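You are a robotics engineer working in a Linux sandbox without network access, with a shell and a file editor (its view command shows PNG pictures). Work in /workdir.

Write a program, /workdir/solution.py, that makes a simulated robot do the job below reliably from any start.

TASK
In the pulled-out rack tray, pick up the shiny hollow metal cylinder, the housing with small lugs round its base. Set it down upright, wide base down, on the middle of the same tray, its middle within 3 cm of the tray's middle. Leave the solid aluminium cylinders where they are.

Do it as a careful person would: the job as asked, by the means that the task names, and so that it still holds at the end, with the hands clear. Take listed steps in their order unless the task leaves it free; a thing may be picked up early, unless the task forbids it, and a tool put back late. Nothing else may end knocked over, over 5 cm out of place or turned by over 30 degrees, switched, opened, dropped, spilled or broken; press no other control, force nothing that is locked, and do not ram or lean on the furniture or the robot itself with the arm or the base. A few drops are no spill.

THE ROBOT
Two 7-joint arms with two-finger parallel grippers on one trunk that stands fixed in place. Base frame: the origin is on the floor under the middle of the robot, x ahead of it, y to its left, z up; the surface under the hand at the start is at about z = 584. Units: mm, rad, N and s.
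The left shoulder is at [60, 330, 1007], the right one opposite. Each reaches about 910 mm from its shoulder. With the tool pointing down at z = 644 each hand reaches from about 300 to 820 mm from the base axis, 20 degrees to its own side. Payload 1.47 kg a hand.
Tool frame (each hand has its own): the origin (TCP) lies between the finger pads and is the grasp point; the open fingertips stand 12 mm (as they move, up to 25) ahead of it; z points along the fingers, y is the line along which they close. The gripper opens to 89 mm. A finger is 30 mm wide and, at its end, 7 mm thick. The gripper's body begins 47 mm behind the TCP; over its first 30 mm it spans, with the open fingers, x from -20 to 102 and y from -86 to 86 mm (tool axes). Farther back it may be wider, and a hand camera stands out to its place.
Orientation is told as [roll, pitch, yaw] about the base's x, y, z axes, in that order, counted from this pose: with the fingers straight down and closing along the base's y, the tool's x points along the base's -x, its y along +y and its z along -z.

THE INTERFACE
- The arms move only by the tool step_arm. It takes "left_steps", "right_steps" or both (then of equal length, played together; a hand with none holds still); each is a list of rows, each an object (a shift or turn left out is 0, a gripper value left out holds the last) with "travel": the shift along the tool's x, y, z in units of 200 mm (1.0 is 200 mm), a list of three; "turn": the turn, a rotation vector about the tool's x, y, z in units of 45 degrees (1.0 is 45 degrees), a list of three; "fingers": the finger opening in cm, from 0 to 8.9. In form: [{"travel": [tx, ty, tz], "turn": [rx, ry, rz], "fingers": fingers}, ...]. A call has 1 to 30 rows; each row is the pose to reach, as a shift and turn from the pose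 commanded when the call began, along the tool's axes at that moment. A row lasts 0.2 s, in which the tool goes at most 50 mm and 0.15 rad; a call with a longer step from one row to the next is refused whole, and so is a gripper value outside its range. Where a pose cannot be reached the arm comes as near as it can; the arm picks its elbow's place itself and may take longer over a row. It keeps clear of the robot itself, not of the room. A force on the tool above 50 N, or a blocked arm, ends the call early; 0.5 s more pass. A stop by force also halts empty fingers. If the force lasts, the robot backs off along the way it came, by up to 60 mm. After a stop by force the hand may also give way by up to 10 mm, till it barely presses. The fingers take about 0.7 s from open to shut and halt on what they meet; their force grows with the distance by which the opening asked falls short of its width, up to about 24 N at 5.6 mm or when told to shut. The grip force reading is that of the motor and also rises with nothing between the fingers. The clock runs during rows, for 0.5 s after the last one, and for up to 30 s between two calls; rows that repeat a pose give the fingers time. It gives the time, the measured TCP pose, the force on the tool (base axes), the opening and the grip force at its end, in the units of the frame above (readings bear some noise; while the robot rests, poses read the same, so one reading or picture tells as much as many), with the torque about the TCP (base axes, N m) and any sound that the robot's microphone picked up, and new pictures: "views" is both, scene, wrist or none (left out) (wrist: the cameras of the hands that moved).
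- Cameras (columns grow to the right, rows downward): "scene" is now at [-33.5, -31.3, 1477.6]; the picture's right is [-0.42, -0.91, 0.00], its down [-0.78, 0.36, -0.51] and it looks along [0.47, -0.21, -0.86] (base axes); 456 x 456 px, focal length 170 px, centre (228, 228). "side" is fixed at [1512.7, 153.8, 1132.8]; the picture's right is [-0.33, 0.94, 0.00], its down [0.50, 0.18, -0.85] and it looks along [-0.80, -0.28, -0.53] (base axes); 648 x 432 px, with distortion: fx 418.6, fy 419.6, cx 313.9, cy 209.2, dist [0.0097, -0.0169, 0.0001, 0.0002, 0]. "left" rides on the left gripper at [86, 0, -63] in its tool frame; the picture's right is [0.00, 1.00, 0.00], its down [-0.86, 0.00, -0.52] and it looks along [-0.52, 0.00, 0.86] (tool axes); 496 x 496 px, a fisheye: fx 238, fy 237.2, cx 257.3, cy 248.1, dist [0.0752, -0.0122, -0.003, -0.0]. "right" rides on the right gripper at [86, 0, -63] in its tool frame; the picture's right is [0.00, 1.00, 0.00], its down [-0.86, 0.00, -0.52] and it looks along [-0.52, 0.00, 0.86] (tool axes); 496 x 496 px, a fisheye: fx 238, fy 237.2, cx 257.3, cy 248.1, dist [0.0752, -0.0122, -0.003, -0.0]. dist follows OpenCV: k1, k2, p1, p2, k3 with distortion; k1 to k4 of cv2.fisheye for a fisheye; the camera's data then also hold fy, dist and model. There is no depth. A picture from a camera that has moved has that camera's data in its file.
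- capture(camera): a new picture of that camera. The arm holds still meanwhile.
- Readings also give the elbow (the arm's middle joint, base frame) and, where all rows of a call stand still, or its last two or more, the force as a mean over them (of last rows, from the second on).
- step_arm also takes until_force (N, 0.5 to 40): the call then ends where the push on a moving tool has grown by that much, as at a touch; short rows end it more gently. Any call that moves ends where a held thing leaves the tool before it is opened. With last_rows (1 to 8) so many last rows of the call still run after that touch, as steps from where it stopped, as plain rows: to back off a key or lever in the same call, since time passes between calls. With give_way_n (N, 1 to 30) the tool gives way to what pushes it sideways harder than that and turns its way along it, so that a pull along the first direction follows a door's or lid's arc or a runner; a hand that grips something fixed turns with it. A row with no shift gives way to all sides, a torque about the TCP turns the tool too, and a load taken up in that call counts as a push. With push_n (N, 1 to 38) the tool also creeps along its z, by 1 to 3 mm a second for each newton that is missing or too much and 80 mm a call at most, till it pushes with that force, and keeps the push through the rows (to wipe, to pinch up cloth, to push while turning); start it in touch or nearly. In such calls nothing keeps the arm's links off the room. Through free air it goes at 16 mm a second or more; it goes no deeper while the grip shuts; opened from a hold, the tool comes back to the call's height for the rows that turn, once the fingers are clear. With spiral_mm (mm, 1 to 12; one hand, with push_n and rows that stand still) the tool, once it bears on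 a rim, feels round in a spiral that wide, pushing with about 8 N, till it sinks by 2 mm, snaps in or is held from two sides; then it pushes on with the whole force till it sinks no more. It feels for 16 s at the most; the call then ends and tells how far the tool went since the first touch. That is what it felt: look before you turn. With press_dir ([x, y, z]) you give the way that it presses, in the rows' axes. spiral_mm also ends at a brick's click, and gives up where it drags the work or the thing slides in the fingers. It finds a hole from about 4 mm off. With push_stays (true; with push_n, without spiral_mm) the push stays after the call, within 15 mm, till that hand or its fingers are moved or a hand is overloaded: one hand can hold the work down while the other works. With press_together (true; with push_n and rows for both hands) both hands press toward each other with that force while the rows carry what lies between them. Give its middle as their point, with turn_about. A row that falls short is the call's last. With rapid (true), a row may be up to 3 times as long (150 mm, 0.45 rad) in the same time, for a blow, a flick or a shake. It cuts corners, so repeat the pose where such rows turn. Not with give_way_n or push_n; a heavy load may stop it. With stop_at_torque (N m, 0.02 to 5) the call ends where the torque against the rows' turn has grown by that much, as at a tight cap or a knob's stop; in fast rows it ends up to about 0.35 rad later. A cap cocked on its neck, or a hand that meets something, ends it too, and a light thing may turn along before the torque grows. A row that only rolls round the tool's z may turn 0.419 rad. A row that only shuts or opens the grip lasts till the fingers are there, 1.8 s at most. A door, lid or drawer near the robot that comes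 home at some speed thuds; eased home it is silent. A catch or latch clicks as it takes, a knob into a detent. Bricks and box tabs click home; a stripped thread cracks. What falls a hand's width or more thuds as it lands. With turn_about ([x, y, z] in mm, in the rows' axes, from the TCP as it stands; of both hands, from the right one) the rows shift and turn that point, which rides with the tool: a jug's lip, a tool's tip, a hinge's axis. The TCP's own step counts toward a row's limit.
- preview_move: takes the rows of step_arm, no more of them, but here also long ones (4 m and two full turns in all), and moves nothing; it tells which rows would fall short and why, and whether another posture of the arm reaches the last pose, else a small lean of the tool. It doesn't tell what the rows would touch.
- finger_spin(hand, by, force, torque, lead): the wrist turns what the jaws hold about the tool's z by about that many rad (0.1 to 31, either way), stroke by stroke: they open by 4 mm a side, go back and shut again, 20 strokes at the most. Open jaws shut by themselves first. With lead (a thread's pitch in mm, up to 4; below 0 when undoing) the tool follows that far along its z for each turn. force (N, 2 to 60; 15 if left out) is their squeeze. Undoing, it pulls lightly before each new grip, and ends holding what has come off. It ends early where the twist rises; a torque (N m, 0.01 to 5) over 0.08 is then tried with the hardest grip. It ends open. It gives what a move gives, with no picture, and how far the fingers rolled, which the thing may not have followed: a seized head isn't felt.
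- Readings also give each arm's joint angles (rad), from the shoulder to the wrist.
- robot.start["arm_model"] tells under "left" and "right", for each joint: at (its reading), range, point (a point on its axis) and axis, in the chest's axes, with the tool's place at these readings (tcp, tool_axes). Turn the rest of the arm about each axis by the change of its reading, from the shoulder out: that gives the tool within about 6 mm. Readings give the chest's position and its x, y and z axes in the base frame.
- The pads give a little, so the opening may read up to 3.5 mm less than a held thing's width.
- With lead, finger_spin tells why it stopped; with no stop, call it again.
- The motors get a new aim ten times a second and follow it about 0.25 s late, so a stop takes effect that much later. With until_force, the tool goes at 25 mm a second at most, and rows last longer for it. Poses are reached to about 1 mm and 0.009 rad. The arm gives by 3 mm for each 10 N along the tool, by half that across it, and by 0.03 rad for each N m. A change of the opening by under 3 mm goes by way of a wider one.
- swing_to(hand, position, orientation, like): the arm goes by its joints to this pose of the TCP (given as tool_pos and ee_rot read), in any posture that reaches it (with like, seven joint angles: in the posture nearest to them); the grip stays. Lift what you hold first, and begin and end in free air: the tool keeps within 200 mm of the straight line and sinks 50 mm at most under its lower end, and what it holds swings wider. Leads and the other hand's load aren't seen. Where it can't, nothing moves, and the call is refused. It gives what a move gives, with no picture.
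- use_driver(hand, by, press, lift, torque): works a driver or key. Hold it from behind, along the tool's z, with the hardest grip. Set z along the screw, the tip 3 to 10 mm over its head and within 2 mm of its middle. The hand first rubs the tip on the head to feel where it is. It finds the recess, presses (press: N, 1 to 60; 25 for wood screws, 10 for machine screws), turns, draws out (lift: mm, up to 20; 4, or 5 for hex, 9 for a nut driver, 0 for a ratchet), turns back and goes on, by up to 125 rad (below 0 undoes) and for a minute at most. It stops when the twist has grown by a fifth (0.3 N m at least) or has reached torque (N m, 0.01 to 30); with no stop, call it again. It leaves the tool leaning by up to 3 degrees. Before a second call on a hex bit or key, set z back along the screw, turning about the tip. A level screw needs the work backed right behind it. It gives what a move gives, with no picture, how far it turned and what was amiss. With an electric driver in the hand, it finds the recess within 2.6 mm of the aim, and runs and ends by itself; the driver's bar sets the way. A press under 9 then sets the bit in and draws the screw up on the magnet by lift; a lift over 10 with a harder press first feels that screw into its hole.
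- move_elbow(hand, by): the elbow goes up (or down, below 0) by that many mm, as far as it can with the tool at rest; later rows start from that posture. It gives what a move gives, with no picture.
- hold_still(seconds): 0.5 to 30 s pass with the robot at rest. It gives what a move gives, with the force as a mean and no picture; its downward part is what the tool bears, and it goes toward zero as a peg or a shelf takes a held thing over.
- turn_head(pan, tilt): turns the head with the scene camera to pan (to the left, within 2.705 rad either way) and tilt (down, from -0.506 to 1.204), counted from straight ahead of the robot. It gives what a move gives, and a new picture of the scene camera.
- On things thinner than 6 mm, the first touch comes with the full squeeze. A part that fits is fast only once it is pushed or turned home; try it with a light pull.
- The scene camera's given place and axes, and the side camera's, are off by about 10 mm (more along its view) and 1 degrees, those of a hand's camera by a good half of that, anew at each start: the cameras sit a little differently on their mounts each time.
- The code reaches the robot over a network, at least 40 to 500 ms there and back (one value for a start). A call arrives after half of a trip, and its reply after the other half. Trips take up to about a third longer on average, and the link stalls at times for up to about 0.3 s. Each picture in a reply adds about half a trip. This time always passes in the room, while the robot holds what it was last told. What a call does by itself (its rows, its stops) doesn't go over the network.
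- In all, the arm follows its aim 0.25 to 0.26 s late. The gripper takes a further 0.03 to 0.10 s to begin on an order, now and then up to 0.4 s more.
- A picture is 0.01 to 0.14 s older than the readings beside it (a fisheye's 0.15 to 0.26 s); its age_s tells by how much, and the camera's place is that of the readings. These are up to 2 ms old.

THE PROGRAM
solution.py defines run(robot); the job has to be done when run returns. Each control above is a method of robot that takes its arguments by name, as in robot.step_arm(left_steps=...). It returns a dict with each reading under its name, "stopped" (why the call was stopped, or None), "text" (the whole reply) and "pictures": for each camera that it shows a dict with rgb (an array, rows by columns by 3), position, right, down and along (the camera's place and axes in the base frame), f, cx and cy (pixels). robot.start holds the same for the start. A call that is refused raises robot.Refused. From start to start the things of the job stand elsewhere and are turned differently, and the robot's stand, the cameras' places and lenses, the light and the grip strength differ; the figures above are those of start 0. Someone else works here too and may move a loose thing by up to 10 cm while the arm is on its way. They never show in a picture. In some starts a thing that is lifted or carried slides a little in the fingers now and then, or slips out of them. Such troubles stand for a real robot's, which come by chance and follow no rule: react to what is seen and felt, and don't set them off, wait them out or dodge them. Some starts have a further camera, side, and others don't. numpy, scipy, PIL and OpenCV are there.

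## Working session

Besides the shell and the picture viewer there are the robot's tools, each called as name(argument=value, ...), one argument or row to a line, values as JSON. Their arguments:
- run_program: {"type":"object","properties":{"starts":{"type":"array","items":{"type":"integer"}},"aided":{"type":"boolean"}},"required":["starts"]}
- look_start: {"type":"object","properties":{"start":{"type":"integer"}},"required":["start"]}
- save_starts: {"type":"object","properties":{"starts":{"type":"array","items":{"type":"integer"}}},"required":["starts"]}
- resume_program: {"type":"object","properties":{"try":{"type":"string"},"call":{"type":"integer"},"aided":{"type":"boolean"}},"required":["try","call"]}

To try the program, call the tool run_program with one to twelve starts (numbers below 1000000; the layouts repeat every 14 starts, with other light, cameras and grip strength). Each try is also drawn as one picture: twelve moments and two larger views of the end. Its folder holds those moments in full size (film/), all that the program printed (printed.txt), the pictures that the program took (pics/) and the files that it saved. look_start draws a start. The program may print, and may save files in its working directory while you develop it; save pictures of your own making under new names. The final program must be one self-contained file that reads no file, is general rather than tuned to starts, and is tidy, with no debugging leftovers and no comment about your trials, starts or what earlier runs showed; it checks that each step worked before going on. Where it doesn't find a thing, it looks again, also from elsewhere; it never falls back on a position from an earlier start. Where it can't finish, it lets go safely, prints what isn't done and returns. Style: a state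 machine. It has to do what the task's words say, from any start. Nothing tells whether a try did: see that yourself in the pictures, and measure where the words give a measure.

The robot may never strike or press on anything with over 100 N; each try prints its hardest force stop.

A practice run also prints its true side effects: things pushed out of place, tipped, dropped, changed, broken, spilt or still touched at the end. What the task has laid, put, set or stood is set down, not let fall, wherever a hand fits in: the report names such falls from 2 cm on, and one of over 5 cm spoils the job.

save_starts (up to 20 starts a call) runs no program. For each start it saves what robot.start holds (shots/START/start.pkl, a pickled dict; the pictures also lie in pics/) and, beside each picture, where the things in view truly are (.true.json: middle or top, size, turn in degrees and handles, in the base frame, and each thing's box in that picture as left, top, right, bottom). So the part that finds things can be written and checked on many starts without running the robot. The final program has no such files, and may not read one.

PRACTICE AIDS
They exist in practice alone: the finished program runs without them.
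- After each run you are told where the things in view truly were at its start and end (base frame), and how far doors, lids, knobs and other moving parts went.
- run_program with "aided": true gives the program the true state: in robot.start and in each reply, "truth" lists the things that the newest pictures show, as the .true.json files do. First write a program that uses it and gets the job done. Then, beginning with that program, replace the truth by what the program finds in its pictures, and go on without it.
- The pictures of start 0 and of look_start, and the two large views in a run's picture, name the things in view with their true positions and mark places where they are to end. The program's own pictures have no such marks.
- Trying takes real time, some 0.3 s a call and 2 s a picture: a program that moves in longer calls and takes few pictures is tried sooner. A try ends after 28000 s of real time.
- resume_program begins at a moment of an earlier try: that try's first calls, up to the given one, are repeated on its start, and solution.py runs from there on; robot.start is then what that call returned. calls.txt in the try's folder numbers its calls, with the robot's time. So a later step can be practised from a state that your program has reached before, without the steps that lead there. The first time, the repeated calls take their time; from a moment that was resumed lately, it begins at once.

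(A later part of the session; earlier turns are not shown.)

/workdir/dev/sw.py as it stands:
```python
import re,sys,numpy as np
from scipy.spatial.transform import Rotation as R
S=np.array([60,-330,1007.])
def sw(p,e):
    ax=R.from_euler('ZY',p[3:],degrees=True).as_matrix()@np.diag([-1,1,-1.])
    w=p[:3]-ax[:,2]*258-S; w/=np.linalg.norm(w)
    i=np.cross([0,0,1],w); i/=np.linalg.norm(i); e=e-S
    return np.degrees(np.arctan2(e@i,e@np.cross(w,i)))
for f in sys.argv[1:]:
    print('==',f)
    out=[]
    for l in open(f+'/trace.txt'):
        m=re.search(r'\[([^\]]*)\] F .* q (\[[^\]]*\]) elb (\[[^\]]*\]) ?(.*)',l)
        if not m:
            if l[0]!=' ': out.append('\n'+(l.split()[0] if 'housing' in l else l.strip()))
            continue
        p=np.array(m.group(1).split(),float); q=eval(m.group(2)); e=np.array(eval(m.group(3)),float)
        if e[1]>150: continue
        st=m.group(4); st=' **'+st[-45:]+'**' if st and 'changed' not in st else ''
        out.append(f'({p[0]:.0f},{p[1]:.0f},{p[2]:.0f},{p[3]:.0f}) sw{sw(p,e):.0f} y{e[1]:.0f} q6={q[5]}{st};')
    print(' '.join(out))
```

run_program(
  starts=[1,3,4,5,6,10],
  aided=true,
)

```text
start 1: the program ran to its end; ended at 70 s after 40 calls; force stops 0; side effects: none; picture: runs/015_start1/film.png
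truly, at the start (base frame, mm): machined housing middle [457.0, -229.0, 612.0], turned 24.0 degrees; upper middle rack tray top [700.0, -348.0, 584.0], turned 180.0 degrees; 89 x 160 mm aluminium billet middle [504.0, -690.0, 841.0], turned -160.0 degrees; plywood offcut middle [409.0, -718.0, 977.0], turned 180.0 degrees; 120 x 57 mm aluminium disc middle [639.0, -154.0, 612.0], turned -175.0 degrees; upper middle rack drawer middle [700.0, -356.0, 576.0], slid to 527.0 (shut 0.0, open 527.0)
truly, at the end (base frame, mm): machined housing middle [699.0, -345.0, 612.0], turned 159.0 degrees; upper middle rack tray top [700.0, -348.0, 584.0], turned 180.0 degrees; upper middle rack drawer middle [700.0, -356.0, 576.0], slid to 527.0 (shut 0.0, open 527.0); 120 x 57 mm aluminium disc middle [639.0, -154.0, 612.0], turned -175.0 degrees; 114 x 57 mm aluminium disc middle [999.0, -413.0, 612.0], turned -70.0 degrees; 89 x 160 mm aluminium billet middle [504.0, -690.0, 841.0], turned -160.0 degrees; 90 x 90 mm aluminium billet middle [981.0, -151.0, 629.0], turned -140.0 degrees; upper middle drawer runner middle [700.0, -654.0, 563.0], slid to 263.5 (shut 0.0, open 266.0); plywood offcut middle [409.0, -718.0, 977.0], turned 180.0 degrees
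truly, parts that move: upper middle rack drawer slides from 0 (shut) to 527 (open) mm: 527 at the start, 527 to 527 on the way, 527 at the end; upper middle drawer runner slides from 0 (shut) to 266 (open) mm: 263.5 at the start, 263.5 to 263.5 on the way, 263.5 at the end
Done: the housing stands upright, 1 mm from the tray's middle.

start 3: the program ran to its end; ended at 94 s after 56 calls; force stops 0; side effects: none; picture: runs/015_start3/film.png
truly, at the start (base frame, mm): machined housing middle [340.0, -204.0, 612.0], turned -111.0 degrees; upper middle rack tray top [700.0, -298.0, 584.0], turned 180.0 degrees; plywood offcut middle [409.0, -668.0, 977.0], turned 180.0 degrees; 89 x 160 mm aluminium billet middle [504.0, -640.0, 841.0], turned -160.0 degrees; 120 x 57 mm aluminium disc middle [734.0, -104.0, 612.0], turned -175.0 degrees
truly, at the end (base frame, mm): machined housing middle [696.0, -295.0, 612.0], turned 17.0 degrees; upper middle rack tray top [700.0, -298.0, 584.0], turned 180.0 degrees; upper middle rack drawer middle [700.0, -306.0, 576.0], slid to 527.0 (shut 0.0, open 527.0); 120 x 57 mm aluminium disc middle [734.0, -104.0, 612.0], turned -175.0 degrees; 89 x 160 mm aluminium billet middle [504.0, -640.0, 841.0], turned -160.0 degrees; 90 x 90 mm aluminium billet middle [981.0, -101.0, 629.0], turned -140.0 degrees; upper middle drawer runner middle [700.0, -604.0, 563.0], slid to 263.5 (shut 0.0, open 266.0); plywood offcut middle [409.0, -668.0, 977.0], turned 180.0 degrees
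truly, parts that move: upper middle rack drawer slides from 0 (shut) to 527 (open) mm: 527 at the start, 527 to 527 on the way, 527 at the end; upper middle drawer runner slides from 0 (shut) to 266 (open) mm: 263.5 at the start, 263.5 to 263.5 on the way, 263.5 at the end
Trying again, because the housing slipped out as it was carried.
Done: the housing stands upright, 2 mm from the tray's middle.

start 4: the program ran to its end; ended at 77 s after 42 calls; force stops 0; side effects: none; picture: runs/015_start4/film.png
truly, at the start (base frame, mm): machined housing middle [346.0, -270.0, 612.0], turned -142.0 degrees; upper middle rack tray top [750.0, -298.0, 584.0], turned 180.0 degrees; 89 x 160 mm aluminium billet middle [554.0, -640.0, 841.0], turned -160.0 degrees; plywood offcut middle [459.0, -668.0, 977.0], turned 180.0 degrees; 120 x 57 mm aluminium disc middle [795.0, -104.0, 612.0], turned -175.0 degrees
truly, at the end (base frame, mm): machined housing middle [749.0, -293.0, 612.0], turned 0.0 degrees; upper middle rack tray top [750.0, -298.0, 584.0], turned 180.0 degrees; upper middle rack drawer middle [750.0, -306.0, 576.0], slid to 527.0 (shut 0.0, open 527.0); 120 x 57 mm aluminium disc middle [795.0, -104.0, 612.0], turned -175.0 degrees; 89 x 160 mm aluminium billet middle [554.0, -640.0, 841.0], turned -160.0 degrees; 90 x 90 mm aluminium billet middle [1031.0, -101.0, 629.0], turned -140.0 degrees; upper middle drawer runner middle [750.0, -604.0, 563.0], slid to 263.5 (shut 0.0, open 266.0); plywood offcut middle [459.0, -668.0, 977.0], turned 180.0 degrees
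truly, parts that move: upper middle rack drawer slides from 0 (shut) to 527 (open) mm: 527 at the start, 527 to 527 on the way, 527 at the end; upper middle drawer runner slides from 0 (shut) to 266 (open) mm: 263.5 at the start, 263.5 to 263.5 on the way, 263.5 at the end
Done: the housing stands upright, 2 mm from the tray's middle.

start 5: the program ran to its end; ended at 193 s after 124 calls; force stops 0; side effects: none; picture: runs/015_start5/film.png
truly, at the start (base frame, mm): machined housing middle [333.0, -270.0, 612.0], turned 99.0 degrees; upper middle rack tray top [750.0, -298.0, 584.0], turned 180.0 degrees; 89 x 160 mm aluminium billet middle [554.0, -640.0, 841.0], turned -160.0 degrees; plywood offcut middle [459.0, -668.0, 977.0], turned 180.0 degrees; 120 x 57 mm aluminium disc middle [750.0, -148.0, 612.0], turned -175.0 degrees
truly, at the end (base frame, mm): machined housing middle [744.0, -295.0, 612.0], turned -98.0 degrees; upper middle rack tray top [750.0, -298.0, 584.0], turned 180.0 degrees; upper middle rack drawer middle [750.0, -306.0, 576.0], slid to 526.9 (shut 0.0, open 527.0); 120 x 57 mm aluminium disc middle [750.0, -148.0, 612.0], turned -175.0 degrees; 89 x 160 mm aluminium billet middle [554.0, -640.0, 841.0], turned -160.0 degrees; 90 x 90 mm aluminium billet middle [1031.0, -102.0, 629.0], turned -140.0 degrees; upper middle drawer runner middle [750.0, -604.0, 563.0], slid to 263.4 (shut 0.0, open 266.0); plywood offcut middle [459.0, -668.0, 977.0], turned 180.0 degrees; 114 x 57 mm aluminium disc middle [1110.0, -408.0, 612.0], turned -70.0 degrees
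truly, parts that move: upper middle rack drawer slides from 0 (shut) to 527 (open) mm: 527 at the start, 526.9 to 527 on the way, 526.9 at the end; upper middle drawer runner slides from 0 (shut) to 266 (open) mm: 263.5 at the start, 263.4 to 263.5 on the way, 263.4 at the end
Trying again, because the housing slipped out as it was carried.
Trying again, because the housing slipped out as it was carried.
Trying again, because the housing slipped out as it was carried.
Trying again, because the housing slipped out as it was carried.
Done: the housing stands upright, 2 mm from the tray's middle.

start 6: the program ran to its end; ended at 88 s after 40 calls; force stops 0; side effects: none; picture: runs/015_start6/film.png
truly, at the start (base frame, mm): machined housing middle [365.0, -263.0, 612.0], turned -36.0 degrees; upper middle rack tray top [700.0, -298.0, 584.0], turned 180.0 degrees; 120 x 57 mm aluminium disc middle [553.0, -104.0, 612.0], turned -175.0 degrees; 89 x 160 mm aluminium billet middle [504.0, -640.0, 841.0], turned -160.0 degrees; plywood offcut middle [409.0, -668.0, 977.0], turned 180.0 degrees; upper middle rack drawer middle [700.0, -306.0, 576.0], slid to 527.0 (shut 0.0, open 527.0)
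truly, at the end (base frame, mm): machined housing middle [696.0, -295.0, 612.0], turned 107.0 degrees; upper middle rack tray top [700.0, -298.0, 584.0], turned 180.0 degrees; upper middle rack drawer middle [700.0, -306.0, 576.0], slid to 527.0 (shut 0.0, open 527.0); 114 x 57 mm aluminium disc middle [913.0, -363.0, 612.0], turned -70.0 degrees; 120 x 57 mm aluminium disc middle [553.0, -104.0, 612.0], turned -175.0 degrees; 89 x 160 mm aluminium billet middle [504.0, -640.0, 841.0], turned -160.0 degrees; 90 x 90 mm aluminium billet middle [981.0, -101.0, 629.0], turned -140.0 degrees; upper middle drawer runner middle [700.0, -604.0, 563.0], slid to 263.5 (shut 0.0, open 266.0); plywood offcut middle [409.0, -668.0, 977.0], turned 180.0 degrees
truly, parts that move: upper middle rack drawer slides from 0 (shut) to 527 (open) mm: 527 at the start, 527 to 527 on the way, 527 at the end; upper middle drawer runner slides from 0 (shut) to 266 (open) mm: 263.5 at the start, 263.5 to 263.5 on the way, 263.5 at the end
Done: the housing stands upright, 1 mm from the tray's middle.

start 10: the program ran to its end; ended at 95 s after 59 calls; force stops 0; side effects: none; picture: runs/015_start10/film.png
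truly, at the start (base frame, mm): machined housing middle [482.0, -81.0, 612.0], turned -23.0 degrees; upper middle rack tray top [700.0, -248.0, 584.0], turned -180.0 degrees; 89 x 160 mm aluminium billet middle [504.0, -590.0, 841.0], turned -160.0 degrees; plywood offcut middle [409.0, -618.0, 977.0], turned -180.0 degrees; 120 x 57 mm aluminium disc middle [806.0, -54.0, 612.0], turned -175.0 degrees; upper middle rack drawer middle [700.0, -256.0, 576.0], slid to 527.0 (shut 0.0, open 527.0); upper middle drawer runner middle [700.0, -554.0, 563.0], slid to 263.5 (shut 0.0, open 266.0)
truly, at the end (base frame, mm): machined housing middle [698.0, -245.0, 612.0], turned 89.0 degrees; upper middle rack tray top [700.0, -248.0, 584.0], turned -180.0 degrees; upper middle rack drawer middle [700.0, -256.0, 576.0], slid to 526.9 (shut 0.0, open 527.0); 120 x 57 mm aluminium disc middle [806.0, -54.0, 612.0], turned -175.0 degrees; 89 x 160 mm aluminium billet middle [504.0, -590.0, 841.0], turned -160.0 degrees; 90 x 90 mm aluminium billet middle [981.0, -51.0, 629.0], turned -140.0 degrees; upper middle drawer runner middle [700.0, -554.0, 563.0], slid to 263.5 (shut 0.0, open 266.0); plywood offcut middle [409.0, -618.0, 977.0], turned -180.0 degrees
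truly, parts that move: upper middle rack drawer slides from 0 (shut) to 527 (open) mm: 527 at the start, 526.9 to 527 on the way, 526.9 at the end; upper middle drawer runner slides from 0 (shut) to 266 (open) mm: 263.5 at the start, 263.4 to 263.5 on the way, 263.5 at the end
Trying again, because the housing slipped out as it was carried.
Done: the housing stands upright, 1 mm from the tray's middle.
```

```bash
cd /workdir; python3 dev/held.py runs/015_*
```

```text
015_start1 sw 27..50 q6>=0.54 q4 1.30..2.48 scores>= [0.64 0.47] 
   GRIP 29.6(1) 29.6(-1) l-0 z54.2 f27.7 12.5(1) LIFT 12.5(-4) <-1,-0,-1 t0> CARR 12.5(-4) <0,-0,-1 t0> 12.5(-5) <0,0,-1 t0> 12.5(-5) <1,-0,-1 t0> SET_ 12.1(-2) ! <1,-1,-1 t0> 12.1(0) <0,-1,-1 t0> 30.1(-0) <0,-1,-1 t0> <1,-0,-95 t0>
015_start10 sw 32..52 q6>=0.59 q4 1.29..2.44 scores>= [0.49 0.41] 
   GRIP 29.5(1) 29.5(-0) l0 z53.6 f28.1 12.9(0) LIFT 12.9(-5) <-0,0,-0 t0> CARR 0.3(-0) OUT <-20,16,-39 t0> RECO <-20,16,-97 t0> 
   GRIP 29.8(0) 29.8(0) l0 z53.6 f28.0 13.0(2) LIFT 13.0(-4) <1,-0,-0 t0> CARR 13.0(-4) <-0,0,-0 t0> 13.0(-5) <0,0,-1 t0> SET_ 13.0(-2) ! <0,1,0 t0> 13.0(1) <-0,-0,-0 t0> 30.4(-1) <0,-0,-0 t0> <0,-0,-94 t0>
015_start3 sw 29..57 q6>=0.58 q4 1.33..2.63 scores>= [0.55 0.34] 
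   GRIP 29.5(-0) 29.5(0) l7 z55.5 f27.8 12.8(1) LIFT 12.8(-5) <-1,-1,-2 t0> CARR 0.0(0) OUT <-20,1,-39 t0> RECO <-20,0,-99 t0> 
   GRIP 29.8(1) 29.8(1) l1 z53.7 f27.7 12.5(-0) LIFT 12.5(-4) <-0,0,-1 t0> CARR 12.5(-4) <-0,-0,0 t0> 12.5(-5) <-0,0,-0 t0> 12.5(-4) <0,-0,-0 t0> SET_ 12.5(-0) <0,-0,-0 t0> 12.5(0) <0,-0,-0 t0> 30.4(1) <-0,-0,-0 t0> <-0,0,-95 t0>
015_start4 sw 29..55 q6>=0.56 q4 1.22..2.65 scores>= [0.59 0.41] 
   GRIP 30.5(-0) 30.5(0) l10 z55.8 f28.0 12.9(1) LIFT 12.9(-4) <-1,0,-2 t2> CARR 12.9(-4) <-1,-0,-2 t2> 12.9(-4) <-1,-1,-2 t2> 12.7(-6) <0,-1,-2 t2> 12.7(-4) <1,-1,-1 t2> SET_ 12.7(-2) ! <1,-1,-2 t2> 12.7(2) <1,-1,-2 t2> 30.5(0) <1,-1,-4 t0> <2,-2,-94 t0>
015_start5 sw 29..57 q6>=0.56 q4 1.02..2.66 scores>= [0.4  0.37] 
   GRIP 29.6(-1) 29.6(0) l12 z55.1 f19.9 12.9(1) LIFT 12.9(-6) <-1,-1,-2 t1> CARR 0.0(-1) OUT <-22,-1,-38 t0> RECO <-21,-1,-97 t0> 
   GRIP 30.4(0) 30.4(0) l12 z55.1 f19.7 12.3(0) LIFT 11.2(-4) <-2,0,-1 t4> CARR 0.5(0) OUT <-26,-0,-39 t0> RECO <-26,-0,-97 t0> 
   GRIP 29.5(-0) 29.5(0) l5 z54.5 f18.8 12.0(-1) LIFT 12.0(-6) <-1,-1,-3 t3> CARR 12.0(-4) <-1,-1,-3 t3> 12.0(-5) <0,-1,-3 t3> 0.1(0) OUT <-25,-1,-39 t0> RECO <-24,-2,-97 t0> 
   GRIP 29.6(0) 29.6(0) l1 z54.6 f19.7 12.4(0) LIFT 12.4(-5) <-0,-0,-2 t1> CARR 0.0(-1) OUT <-17,-4,-40 t0> RECO <-16,-4,-98 t0> 
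   GRIP 29.6(0) 29.6(-0) l0 z54.9 f19.6 12.3(1) LIFT 12.3(-5) <0,0,-2 t1> CARR 12.3(-4) <0,-0,-2 t1> 12.3(-5) <0,-0,-1 t1> SET_ 12.3(-2) ! <0,0,-1 t0> 12.3(3) <-0,0,-1 t0> 29.9(-0) <0,0,-1 t0> <-0,1,-96 t0>
015_start6 sw 28..54 q6>=0.55 q4 1.42..2.63 scores>= [0.6  0.31] 
   GRIP 29.6(0) 29.6(0) l6 z53.9 f27.8 13.5(-0) LIFT 12.1(-4) <-1,-0,-1 t2> CARR 12.1(-5) <-1,-0,-1 t2> 12.1(-4) <-0,-1,-0 t2> 12.1(-5) <2,-0,-1 t2> SET_ 12.1(-3) ! <1,-1,-1 t1> 12.1(3) <1,-0,-1 t1> 30.1(0) <1,0,-2 t0> <1,0,-95 t0>
```

```bash
cd /workdir && cat main.py && ls dev && cat dev/mk.sh
```

```text
"""Pick up the lugged housing and stand it on the middle of the pulled-out rack tray.

The right hand does the work and its camera does the looking. The speckled mat of the
tray serves to calibrate that camera, and its four edges give the tray's middle. The
housing is known by its rim and lug eyes. Since its neck tapers, it is pinched by its wall,
with one finger in the bore. It is carried low round the other cylinders and set down by
touch. Lengths are in mm, angles in degrees.
"""

import itertools
from enum import Enum, auto

import cv2
import numpy as np
from scipy import ndimage
from scipy.optimize import least_squares
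from scipy.spatial.transform import Rotation

# The housing; heights are above its foot.
RIM_HEIGHT, RIM_RADII = 56.0, (29.2, 34.6)
LUG_HEIGHT, LUG_RADII, LUG_CIRCLE, LUG_PITCH = 18.0, (3.0, 7.0), 51.5, 60.0
HOUSING_RADIUS = 59.0
WALL_RADIUS, WALL_WIDTHS = 31.0, (4.0, 22.0)
LEAST_WEIGHT = 2.0
LEAST_RIM_SCORE, LEAST_LUG_SCORE = 0.32, 0.17

# The tray.
ROUGH_MAT_Z, MAT_Z_SPREAD = 584.0, 2.0
MAT_SIZE, MAT_SIZE_SLACK = (1000.0, 505.0), 30.0
AIMED_WITHIN, ASKED_WITHIN = 10.0, 30.0
WAY_STEP, STAGE_LENGTH = 10.0, 120.0

# The robot.
SHOULDER = np.array([60.0, -330.0])
LEFT_PARKING = (480.0, 260.0, 890.0)
ELBOW_IN_POSTURE, LEAST_ELBOW_INSET = (-1.3, -0.8, 1.3, 2.45, 0.85, 1.15, 2.4), 130.0
WORKSPACE = ((100.0, -750.0), (1450.0, 150.0))
TOOL_DOWN = np.diag([-1.0, 1.0, -1.0])
GRIP_POINT_AHEAD = 11.0
OPEN, AJAR = 89.0, 30.0
MOUNT_SPREAD = (6.0, 6.0, 6.0, 0.01, 0.01, 0.01)
READING_SPREAD = (0.5, 0.5, 0.5, 0.002, 0.002, 0.001)

# Heights of the grip point above the mat.
GRIP_HEIGHT, CARRY_HEIGHT, AIM_HEIGHT, HOVER_HEIGHT, CLEAR_HEIGHT = 53.5, 91.0, 95.0, 150.0, 240.0

# Poses to look from, round by round: x, offset from the tray's centre line, height, yaw, lean.
LOOKOUTS = (
    ((430, 0, 280, 10, 0), (700, 0, 280, 10, -20), (680, 0, 200, 175, 15), (500, 0, 220, 80, 15)),
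    ((400, 40, 260, 30, 20), (760, 40, 300, 15, -25), (720, 40, 260, 100, 0), (560, 40, 260, 175, 0)),
    ((760, 0, 260, 150, 25), (660, 80, 320, 15, -25), (380, -40, 200, 60, 15), (480, 100, 200, 30, 15)),
)

# How often things are tried, and how the hand is turned from one miss at the housing to the next.
MOST_LOSSES, LOSSES_PER_SURVEY, MOST_SETBACKS, MOST_AIMS = 30, 3, 8, 6
TURNS_AFTER_MISSES = (0.0, 0.0, 25.0, -25.0)


class Lost(Exception):
    """The housing has slipped or been moved, and has to be found again."""


class Setback(Exception):
    """A step did not work, and the job has to be taken up again from its beginning."""


class Impossible(Exception):
    """The job cannot be finished."""


# ---------------------------------------------------------------- pictures

def heading(degrees):
    angle = np.radians(degrees)
    return np.stack([np.cos(angle), np.sin(angle)], -1)


def smooth(image, sigma):
    return cv2.GaussianBlur(image, (0, 0), sigma)


def log_colours(image):
    return np.log(np.maximum(image, 0) + 8)


def peak(score):
    """The highest value of a score map, and its column and row to a fraction of a cell."""
    row, col = np.unravel_index(np.argmax(score), score.shape)
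    spot = np.array([col, row], float)
    if 0 < row < score.shape[0] - 1 and 0 < col < score.shape[1] - 1:
        lines = score[row, col - 1:col + 2], score[row - 1:row + 2, col]
        for axis, (before, top, after) in enumerate(lines):
            spot[axis] += 0.5 * (before - after) / min(before - 2 * top + after, -1e-9)
    return float(score[row, col]), spot


class Grid:
    """A level raster in the base frame, with columns along x and rows along y."""

    def __init__(self, low, high, cell):
        self.low, self.cell = np.array(low, float), cell
        xs, ys = (np.arange(a, b + cell / 2, cell) for a, b in zip(low, high))
        self.xy = np.stack(np.meshgrid(xs, ys), -1)
        self.shape = self.xy.shape[:2]

    def to_xy(self, col_row):
        return self.low + self.cell * np.asarray(col_row, float)

    def sample(self, values, xy):
        cols, rows = np.moveaxis((np.atleast_2d(xy) - self.low) / self.cell, -1, 0)
        return ndimage.map_coordinates(values, [rows, cols], order=1)


class View:
    """A picture of the hand's fisheye camera.

    All views share one mount array: the shift and turn of the camera from its given pose.
    """

    def __init__(self, picture, mount):
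        self.lens, self.mount = picture, mount
        self.rgb = np.asarray(picture["rgb"], np.float32)
        self.given_place = np.array(picture["position"], float)
        self.given_axes = np.array([picture[k] for k in ("right", "down", "along")], float).T

    def pose(self, mount=None):
        mount = self.mount if mount is None else mount
        return (self.given_place + self.given_axes @ mount[:3],
                self.given_axes @ Rotation.from_rotvec(mount[3:]).as_matrix())

    def rays(self, xy, z):
        """Points of a level plane in the camera's frame."""
        place, axes = self.pose()
        return (xy - place[:2]) @ axes[:2] + (z - place[2]) * axes[2]

    def on_plane(self, rays, z, mount):
        place, axes = self.pose(mount)
        ways = rays @ axes.T
        return place[:2] + ways[:, :2] * (z - place[2]) / ways[:, 2:]

    def rectify(self, grid, z, margin=0.14):
        """The picture laid on a level plane, where that plane is seen, and mm per pixel there.

        What lies within the margin (in rad) of the hand's own outline does not count as seen.
        """
        lens, rays = self.lens, self.rays(grid.xy, z)
        side = np.hypot(rays[..., 0], rays[..., 1]) + 1e-9
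        angle = np.arctan2(side, rays[..., 2])
        scale = angle * np.polyval([*lens["dist"][3::-1], 1.0], angle ** 2) / side
        right, down = scale * rays[..., 0], scale * rays[..., 1]
        cols = (lens["cx"] + lens["f"] * right).astype(np.float32)
        rows = (lens["cy"] + lens["fy"] * down).astype(np.float32)
        height, width = self.rgb.shape[:2]
        in_frame = (angle < 1.02) & (cols > 2) & (cols < width - 3) & (rows > 2) & (rows < height - 3)
        fingers = ((down > 0.2 - margin) & (abs(right) > 0.4 - margin)
                   & (abs(right) < 0.42 + margin + 0.8 * down))
        palm = down > 0.7 - margin
        above = max(self.pose()[0][2] - z, 1.0)
        pixel = np.linalg.norm(rays, axis=-1) ** 1.5 / np.sqrt(above) / lens["f"]
        return cv2.remap(self.rgb, cols, rows, cv2.INTER_CUBIC), in_frame & ~fingers & ~palm, pixel


def match_speckles(views, grid, z, search):
    """For each two views, the rays along which they see the same patches of the mat."""
    half = 12
    wide = half + search
    patterns = []
    for view in views:
        image, seen, pixel = view.rectify(grid, z)
        colours = log_colours(image)
        fine = smooth(colours, 0.8) - smooth(colours, 3)
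        plain = seen & (pixel < 3) & (smooth(np.abs(fine).mean(2), 2) < 0.14)
        patterns.append((view, fine, ndimage.minimum_filter(plain, 2 * half + 1, mode="constant")))
    cells = list(itertools.product(*(range(wide, n - wide, 2 * half) for n in grid.shape)))
    matches = []
    for (first, fine1, usable1), (second, fine2, usable2) in itertools.combinations(patterns, 2):
        here, there = [], []
        for row, col in (cell for cell in cells if usable1[cell] and usable2[cell]):
            patch = fine1[row - half:row + half + 1, col - half:col + half + 1]
            area = fine2[row - wide:row + wide + 1, col - wide:col + wide + 1]
            score = cv2.matchTemplate(area, patch, cv2.TM_CCOEFF_NORMED)
            best, spot = peak(score)
            if best > 0.5 and (score > 0.7 * best).sum() < 25 and abs(spot - search).max() < search:
                here.append((col, row))
                there.append(spot - search + (col, row))
        if here:
            matches.append((first, first.rays(grid.to_xy(here), z),
                            second, second.rays(grid.to_xy(there), z)))
    return matches


def calibrate(views, mount):
    """Set the mount so that all views agree on the mat. Gives the mat's height, or None.

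    Each view is also allowed a little play of its own, for the errors of the arm's readings.
    """
    grid = Grid(*WORKSPACE, 2.0)
    spread = np.r_[MAT_Z_SPREAD, MOUNT_SPREAD, np.tile(READING_SPREAD, len(views))]
    expected = np.r_[ROUGH_MAT_Z, np.zeros(len(spread) - 1)]

    def gaps(guess, matches):
        mounts = dict(zip(views, guess[1:7] + guess[7:].reshape(-1, 6)))
        return np.concatenate([first.on_plane(rays1, guess[0], mounts[first])
                               - second.on_plane(rays2, guess[0], mounts[second])
                               for first, rays1, second, rays2 in matches])

    def misfit(guess, matches):
        return np.r_[gaps(guess, matches).ravel() / 0.3, (guess - expected) / spread]

    best = expected
    mount[:] = 0
    for search in (22, 5):
        found = match_speckles(views, grid, best[0], search)
        if len(found) < 4 or sum(len(match[1]) for match in found) < 40:
            return None
        best = least_squares(misfit, best, args=(found,), loss="soft_l1", x_scale=spread,
                             max_nfev=30).x
        mount[:] = best[1:7]
    return best[0] if np.median(np.linalg.norm(gaps(best, found), axis=1)) < 1 else None


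def map_mat(views, grid, z):
    """Two masks: where the views show the dark, red-speckled mat, and where they show anything."""
    votes, weights = np.zeros(grid.shape), np.zeros(grid.shape)
    for view in views:
        image, seen, pixel = view.rectify(grid, z)
        near = seen & (pixel < 3)
        if near.sum() < 500:
            continue
        colours = log_colours(image)
        red = colours[..., 0] - colours[..., 1]
        speckle = smooth(np.abs(smooth(red, 0.7) - smooth(red, 2.5)), 2) * np.maximum(pixel, 1.8)
        strong = np.percentile(speckle[near], 70)
        light = cv2.medianBlur(np.ascontiguousarray(colours[..., 1]), 5)
        light -= np.median(light[near & (speckle >= strong)])
        weight = (seen & (pixel < 6)) / pixel ** 2
        votes += weight * ((speckle > 0.4 * strong) & (light > -0.8) & (light < 0.35))
        weights += weight
    bare = ndimage.median_filter(votes > 0.5 * weights, 7)
    labels, count = ndimage.label(ndimage.binary_opening(bare, iterations=3))
    if count:
        bare = labels == 1 + np.argmax(np.bincount(labels.ravel())[1:])
    return bare, weights > 0


def mat_outline(bare, seen, grid):
    """The middle and the size (long side first) of the mat, or None unless four edges show."""
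    filled = ndimage.binary_fill_holes(bare)
    border = ndimage.binary_dilation(filled) & ~ndimage.binary_erosion(filled)
    border &= ndimage.binary_erosion(seen, iterations=4)
    if not border.any():
        return None
    centre = grid.xy[filled].mean(0)
    points = grid.xy[border] - centre

    def edge(direction):
        """The length and the distance of the longest straight border in that direction."""
        counts, distances = np.histogram(points @ heading(direction), np.arange(100, 800))
        lengths = ndimage.gaussian_filter1d(counts * grid.cell / 2, 3) * 7.5
        return lengths.max(), distances[np.argmax(lengths)] + 0.5

    sides = np.arange(0, 360, 90)
    turn = max(np.arange(-45, 45, 0.5), key=lambda t: sum(edge(t + side)[0] for side in sides))
    lengths, distances = np.array([edge(turn + side) for side in sides]).T
    if lengths.min() < 40:
        return None
    return centre + distances @ heading(turn + sides) / 2, np.sort(distances[:2] + distances[2:])[::-1]


def ring_score(view, grid, z, radii):
    """How much each cell looks like the middle of a light, level ring at that height (1 at most)."""
    image, seen, _ = view.rectify(grid, z, margin=0)
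    grey = smooth(np.sqrt(np.maximum(image.mean(2), 0)), 0.6)
    slope_y, slope_x = np.gradient(grey, grid.cell)
    weight = seen / (np.hypot(slope_x, slope_y) + 0.2)
    reach = int(radii[1] / grid.cell) + 3
    y, x = np.mgrid[-reach:reach + 1, -reach:reach + 1] * grid.cell
    radius = np.hypot(x, y) + 1e-9
    inner, outer = (np.exp(-((radius - edge) / grid.cell) ** 2) for edge in radii)
    edges = 0.5 * (inner / inner.sum() - outer / outer.sum()) / radius
    return sum(cv2.filter2D((slope * weight).astype(np.float32), -1, edges * way,
                            borderType=cv2.BORDER_CONSTANT)
               for slope, way in ((slope_x, x), (slope_y, y)))


def find_housing(view, mat_z):
    """Where the view shows the housing upright on the mat, its rim above its lugs; or None."""
    grid = Grid(*WORKSPACE, 2.0)
    rough = grid.to_xy(peak(ring_score(view, grid, mat_z + RIM_HEIGHT, RIM_RADII))[1])
    grid = Grid(rough - 80, rough + 80, 0.8)
    rim_score, spot = peak(ring_score(view, grid, mat_z + RIM_HEIGHT, RIM_RADII))
    middle = grid.to_xy(spot)

    eyes = ring_score(view, grid, mat_z + LUG_HEIGHT, LUG_RADII)
    turns = np.arange(0, LUG_PITCH, 0.5)
    lugs = LUG_CIRCLE * heading(turns[:, None] + np.arange(0, 360, LUG_PITCH))
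    feet = Grid(middle - 3, middle + 3, 0.75).xy.reshape(-1, 1, 1, 2)
    lug_score = grid.sample(eyes, feet + lugs).mean(2).max()
    if rim_score < LEAST_RIM_SCORE or lug_score < LEAST_LUG_SCORE:
        return None
    return middle


# ---------------------------------------------------------------- plans

def subdivide(corners, steps):
    """Evenly paced points along a line of legs, each leg being that many steps long."""
    marks = np.r_[0, np.cumsum(steps + 1e-6)]
    ticks = np.linspace(0, marks[-1], int(np.ceil(marks[-1])) + 1)
    return np.column_stack([np.interp(ticks, marks, column) for column in corners.T])


def free_room(bare, grid, housing_places):
    """Each cell's distance from the nearest wall or thing, not counting the housing."""
    taken = ~bare
    for place in housing_places:
        taken &= np.linalg.norm(grid.xy - place, axis=-1) > HOUSING_RADIUS + 30
    taken = ndimage.binary_opening(taken, np.ones((11, 11)))
    return ndimage.distance_transform_edt(~taken) * grid.cell


def free_spot(room, grid, middle):
    """The spot nearest to the middle where the housing fits, or None."""
    off = np.linalg.norm(grid.xy - middle, axis=-1)
    fits = (off < ASKED_WITHIN - AIMED_WITHIN) & (room > HOUSING_RADIUS + 5)
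    return grid.xy[fits][np.argmin(off[fits])] if fits.any() else None


def way_round(room, grid, start, goal):
    """Points along a short, two-legged way that keeps the housing off walls and cylinders."""
    corners = np.vstack([(start + goal) / 2, grid.xy[::8, ::8][room[::8, ::8] > HOUSING_RADIUS]])
    cost = np.r_[0.0, np.full(len(corners) - 1, 5.0)]
    for end in (start, goal):
        lack = np.maximum(HOUSING_RADIUS + 45 - grid.sample(room, np.linspace(corners, end, 40)), 0)
        cost += np.linalg.norm(corners - end, axis=1) * np.mean(1 + (lack / 5) ** 2, axis=0)
    way = np.array([start, corners[np.argmin(cost)], goal])
    return subdivide(way, np.linalg.norm(np.diff(way, axis=0), axis=1) / WAY_STEP)
< truncated lines 339-373 >
...):
        return np.array([0.0, self.aside, GRIP_POINT_AHEAD])

    @property
    def axes(self):
        return Rotation.from_euler("xyz", self.reading("ee_rot")).as_matrix() @ TOOL_DOWN

    @property
    def pose(self):
        _, lean, yaw = np.degrees(self.reading("ee_rot"))
        place = self.reading("tool_pos") + self.axes @ self.grip_point
        return np.r_[place, (yaw + 70) % 360 - 70, lean]

    @property
    def load(self):
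        """The downward force on the tool, in N."""
        return -self.reading("ft_force")[2]

    @property
    def holds_wall(self):
        narrow, wide = WALL_WIDTHS
        return narrow < self.reading("opening") < wide and self.reading("finger_force") > 5

    def play(self, rows, **options):
        self.reply = self.robot.step_arm(**{f"{self.side}_steps": rows}, **options)
        return not self.reply["stopped"]

    def row_to(self, pose):
        axes = Rotation.from_euler("ZY", pose[3:], degrees=True).as_matrix() @ TOOL_DOWN
        shift = self.axes.T @ (pose[:3] - axes @ self.grip_point - self.reading("tool_pos"))
        turn = Rotation.from_matrix(self.axes.T @ axes).as_rotvec(degrees=True)
        return {"travel": (shift / 200).tolist(), "turn": (turn / 45).tolist()}

    def follow(self, poses, speed=150.0, **options):
        """Go through the poses at that many mm a second. False if something stopped the hand."""
        poses = np.vstack([self.pose, poses])
        legs = np.diff(poses, axis=0)
        path = subdivide(poses, np.maximum(np.linalg.norm(legs[:, :3], axis=1) / (0.2 * speed),
                                           np.linalg.norm(legs[:, 3:], axis=1) / 7))[1:]
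        for part in np.array_split(path, np.ceil(len(path) / 24)):
            rows = [self.row_to(pose) for pose in part]
            if not self.play(rows + rows[-1:] * 3, **options):
                return False
            if np.abs(self.pose - part[-1]).max() > 10:
                raise Setback(f"the {self.side} hand fell short of its aim")
        return True

    def move(self, pose, speed=150.0, **options):
        if not self.follow([pose], speed, **options):
            raise Setback(self.reply["stopped"])

    def pose_at_height(self, z):
        pose = self.pose
        pose[2] = z
        return pose

    def take_posture(self, joint_angles):
        """Keep the hand's pose, with the arm as near as it gets to those joint angles."""
        self.reply = self.robot.swing_to(hand=self.side, position=self.reading("tool_pos").tolist(),
                                         orientation=self.reading("ee_rot").tolist(),
                                         like=list(joint_angles))

    def set_opening(self, width):
        self.play([{"fingers": width / 10}] * 3)

    def press_down(self, force):
        self.play([{"travel": [0, 0, 0]}] * 6, push_n=force, press_dir=(-self.axes[2]).tolist())


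# ---------------------------------------------------------------- the job

class State(Enum):
    PARK = auto()
    TUCK = auto()
    SURVEY = auto()
    SEARCH = auto()
    AIM = auto()
    GRIP = auto()
    LIFT = auto()
    CARRY = auto()
    SET_DOWN = auto()
    CHECK = auto()
    RECOVER = auto()
    GIVE_UP = auto()
    END = auto()


class Job:
    """The state machine: each state is the method of its name, and gives the next state."""

    def __init__(self, robot):
        self.robot = robot
        self.hand = Hand(robot, "right")
        self.grid = Grid(*WORKSPACE, 2.5)
        self.mount = np.zeros(6)
        self.mat_z = ROUGH_MAT_Z
        self.first_view = self.middle = self.goal = self.room = self.housing = self.trouble = None
        self.losses = self.setbacks = self.misses = 0

    def run(self):
        state = State.PARK
        while state is not State.END:
            try:
                state = getattr(self, state.name.lower())()
            except Lost as trouble:
                self.losses, self.trouble = self.losses + 1, trouble
                state = State.RECOVER if self.losses <= MOST_LOSSES else State.GIVE_UP
            except (Setback, self.robot.Refused) as trouble:
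                self.setbacks, self.trouble = self.setbacks + 1, trouble
                state = State.RECOVER if self.setbacks <= MOST_SETBACKS else State.GIVE_UP
            except Impossible as trouble:
                self.trouble, state = trouble, State.GIVE_UP

    def park(self):
        """Take the left hand out of the way."""
        left = Hand(self.robot, "left")
        left.reply = self.hand.reply = self.robot.hold_still(seconds=0.5)
        left.move([*LEFT_PARKING, 0, 0])
        return State.TUCK

    def tuck(self):
        """Bring the right hand over the tray, and swing its elbow inward, away from the rack."""
        self.first_view = self.look()
        self.go_to_lookout(LOOKOUTS[0][0], self.centre_line([self.first_view]))
        self.hand.take_posture(ELBOW_IN_POSTURE)
        if self.hand.reading("elbow")[1] < SHOULDER[1] + LEAST_ELBOW_INSET:
            raise Setback("the elbow did not swing away from the rack")
        return State.SURVEY

    def survey(self):
        """Calibrate the camera, and find the tray's middle and what stands on the tray."""
        views = [self.first_view]
        for lookouts in LOOKOUTS:
            for lookout in lookouts:
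                self.go_to_lookout(lookout, self.centre_line(views))
                views.append(self.look())
            mat_z = calibrate(views[-9:], self.mount)
            if mat_z is None:
                continue
            self.mat_z = mat_z
            bare, seen = map_mat(views, self.grid, mat_z)
            outline = mat_outline(bare, seen, self.grid)
            if outline and np.abs(outline[1] - MAT_SIZE).max() < MAT_SIZE_SLACK:
                break
        else:
            raise Impossible("the tray's four edges were not found")
        sightings = [find_housing(view, mat_z) for view in views]
        sightings = [place for place in sightings if place is not None]
        self.middle = outline[0]
        self.room = free_room(bare, self.grid, sightings)
        self.goal = free_spot(self.room, self.grid, self.middle)
        if self.goal is None:
            raise Setback("something else stands on the tray's middle")
        if not sightings:
            return State.SEARCH
        self.housing = sightings[-1]
        return State.AIM

    def search(self):
        """Look for the housing from here, and then from all the lookouts."""
        if self.spot_housing():
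            return State.AIM
        for lookout in itertools.chain(*LOOKOUTS):
            self.go_to_lookout(lookout, self.middle[1])
            if self.spot_housing():
                return State.AIM
        raise Impossible("no upright housing was found in the tray")

    def aim(self):
        """Bring the open fingers just above the housing, following it if it has moved."""
        for _ in range(MOST_AIMS):
            yaw = easy_yaw(self.housing) + TURNS_AFTER_MISSES[self.misses % len(TURNS_AFTER_MISSES)]
            above = np.array([*self.housing, self.mat_z + AIM_HEIGHT, yaw,
                              lean_to_reach(self.housing, self.goal)])
            hover = self.hover_pose(above)
            off_above, off_hover = (np.abs(self.hand.pose - pose).max() for pose in (above, hover))
            if off_above < 6:
                return State.GRIP
            if min(off_above, off_hover) < 20:
                self.hand.move(above, 80)
            else:
                self.rise()
                self.hand.move(hover)
            if not self.spot_housing():
                self.misses += 1
                raise Lost("the housing is not seen where it was")
        raise Setback("the hand did not settle above the housing")

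    def grip(self):
        """Lower the fingers astride the wall, on the side with more room, and shut them."""
        yaw, lean = self.hand.pose[3:]
        across = HOUSING_RADIUS * heading(yaw + 90)
        rooms = self.grid.sample(self.room, [self.housing - across, self.housing + across])
        self.hand.set_opening(AJAR)
        self.hand.aside = WALL_RADIUS if rooms[0] > rooms[1] else -WALL_RADIUS
        above, astride = ([*self.housing, self.mat_z + height, yaw, lean]
                          for height in (RIM_HEIGHT + 28, GRIP_HEIGHT))
        if not self.hand.follow([above, astride], 20, until_force=8):
            self.misses += 1
            raise Setback("a finger met something on the way down")
        self.hand.set_opening(0)
        if not self.hand.holds_wall:
            self.misses += 1
            raise Setback("the fingers did not shut on the wall")
        self.misses = 0
        return State.LIFT

    def lift(self):
        """Lift the housing a little, so that it has not far to fall should it slip."""
        lifted = self.hand.follow([self.hand.pose_at_height(self.mat_z + CARRY_HEIGHT)], 40)
        if not self.hand.holds_wall:
            raise Lost("the housing slipped out as it was lifted")
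        if not lifted or self.hand.load < LEAST_WEIGHT:
            raise Setback("the housing did not come up with the hand")
        return State.CARRY

    def carry(self):
        """Take the housing round the cylinders to the middle, in stages, stopping at any touch."""
        start = self.hand.pose
        way = way_round(self.room, self.grid, start[:2], self.goal)
        yaws = np.array([easy_yaw(xy) for xy in way])
        yaws += np.linspace(start[3] - yaws[0], 0, len(way))
        poses = np.array([[*xy, self.mat_z + CARRY_HEIGHT, yaw, start[4]] for xy, yaw in zip(way, yaws)])
        for stage in np.array_split(poses[1:], np.ceil(len(way) * WAY_STEP / STAGE_LENGTH)):
            arrived = self.hand.follow(stage, 100, until_force=5)
            if not self.hand.holds_wall:
                raise Lost("the housing slipped out as it was carried")
            if not arrived:
                reached = np.argmin(np.linalg.norm(way - self.hand.pose[:2], axis=1))
                self.hand.move(poses[max(reached - 2, 0)], 40)
                raise Setback("the hand was stopped on its way to the middle")
            if self.hand.reading("elbow")[1] < self.middle[1] - 20:
                raise Setback("the elbow is drifting toward the rack")
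        return State.SET_DOWN

    def set_down(self):
        """Lower the housing until the mat bears it, then let go."""
        self.lower_onto_mat()
        if not self.hand.holds_wall:
            raise Lost("the housing slipped out before it stood")
        self.let_go()
        return State.CHECK

    def check(self):
        """Take the hand well clear, and see that the housing stands upright on the middle."""
        self.hand.move([*self.goal, self.mat_z + CLEAR_HEIGHT, *self.hand.pose[3:]])
        if not self.spot_housing():
            raise Lost("the housing is not seen standing upright")
        off = np.linalg.norm(self.housing - self.middle)
        if np.linalg.norm(self.housing - self.goal) > AIMED_WITHIN:
            raise Setback(f"the housing stands {off:.0f} mm from the tray's middle")
        print(f"Done: the housing stands upright, {off:.0f} mm from the tray's middle.")
        return State.END

    def recover(self):
        """Put down what is still held, and take up the job again."""
        print(f"Trying again, because {self.trouble}.")
        self.make_safe()
        if isinstance(self.trouble, Lost) and self.losses % LOSSES_PER_SURVEY:
            return State.SEARCH
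        return State.PARK

    def give_up(self):
        try:
            self.make_safe()
        except (Setback, self.robot.Refused) as trouble:
            print(f"The hand could not be taken clear: {trouble}")
        print(f"Not done: the housing is not set on the tray's middle, because {self.trouble}.")
        return State.END

    # Helpers that the states share.

    def look(self):
        return View(self.robot.capture(camera="right")["pictures"]["right"], self.mount)

    def go_to_lookout(self, lookout, centre_line):
        x, aside, height, yaw, lean = lookout
        self.hand.move([x, centre_line + aside, self.mat_z + height, yaw, lean])

    def centre_line(self, views):
        """The y of the tray's middle; until that is known, of as much mat as the views show."""
        if self.middle is not None:
            return self.middle[1]
        across = self.grid.xy[map_mat(views, self.grid, self.mat_z)[0]][:, 1]
        return np.percentile(across, (3, 97)).mean() if len(across) > 5000 else SHOULDER[1] / 2

    def spot_housing(self):
        self.housing = find_housing(self.look(), self.mat_z)
        return self.housing is not None

    def hover_pose(self, pose):
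        """A pose high above that one, or as near to it as stays well off the rack on the right."""
        y = pose[1] if self.middle is None else max(pose[1], self.middle[1] - 90)
        return np.array([pose[0], y, self.mat_z + HOVER_HEIGHT, *pose[3:]])

    def rise(self):
        """Go straight up past the rim, then on to where the hand clears all on the tray."""
        pose = self.hand.pose
        if pose[2] < self.mat_z + HOVER_HEIGHT - 10:
            past_rim = self.hand.pose_at_height(max(pose[2], self.mat_z + AIM_HEIGHT) + 10)
            if not self.hand.follow([past_rim, self.hover_pose(pose)], 80):
                raise Setback("the hand was stopped on its way up")

    def lower_onto_mat(self):
        """Go down to a touch, then press lightly, which also rights a housing that hangs askew."""
        self.hand.follow([self.hand.pose_at_height(self.mat_z + GRIP_HEIGHT - 3)], 12, until_force=5)
        for _ in range(4):
            if not self.hand.holds_wall:
                return
            self.hand.press_down(6)
            if self.hand.load < 0:
                return
        raise Setback("the mat did not take the housing's weight")

    def let_go(self):
        """Ease the fingers off the wall, draw them out of the bore, and only then open them wide."""
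        if self.hand.holds_wall:
            self.hand.set_opening(AJAR)
        if self.hand.holds_wall:
            raise Setback("the fingers did not open")
        self.rise()
        self.hand.aside = 0.0
        self.hand.set_opening(OPEN)

    def make_safe(self):
        self.hand.reply = self.robot.hold_still(seconds=0.5)
        if self.hand.holds_wall:
            self.lower_onto_mat()
        self.let_go()


def run(robot):
    Job(robot).run()
cal004.pkl
cam.py
grips.py
held.py
lib0.py
main_v1.py
main_v2.py
mk.sh
sw.py
sw2.py
t1.py
t2.py
t3.py
t4.py
t5.py
t6.py
t7.py
trace.py
vis1.py
x_fail.py
x_h2.py
x_hold.py
x_kin.py
x_lib.py
x_probe.py
x_spots.py
#!/bin/bash
cd /workdir
sed 's/^    if rim_score < LEAST_RIM_SCORE/    _say("   score",round(rim_score,2),round(float(lug_score),2),middle,0,"camz",round(view.given_place[2]))\n&/' main.py > solution.py
cat dev/trace.py "$@" >> solution.py
python3 -c "import solution"
```

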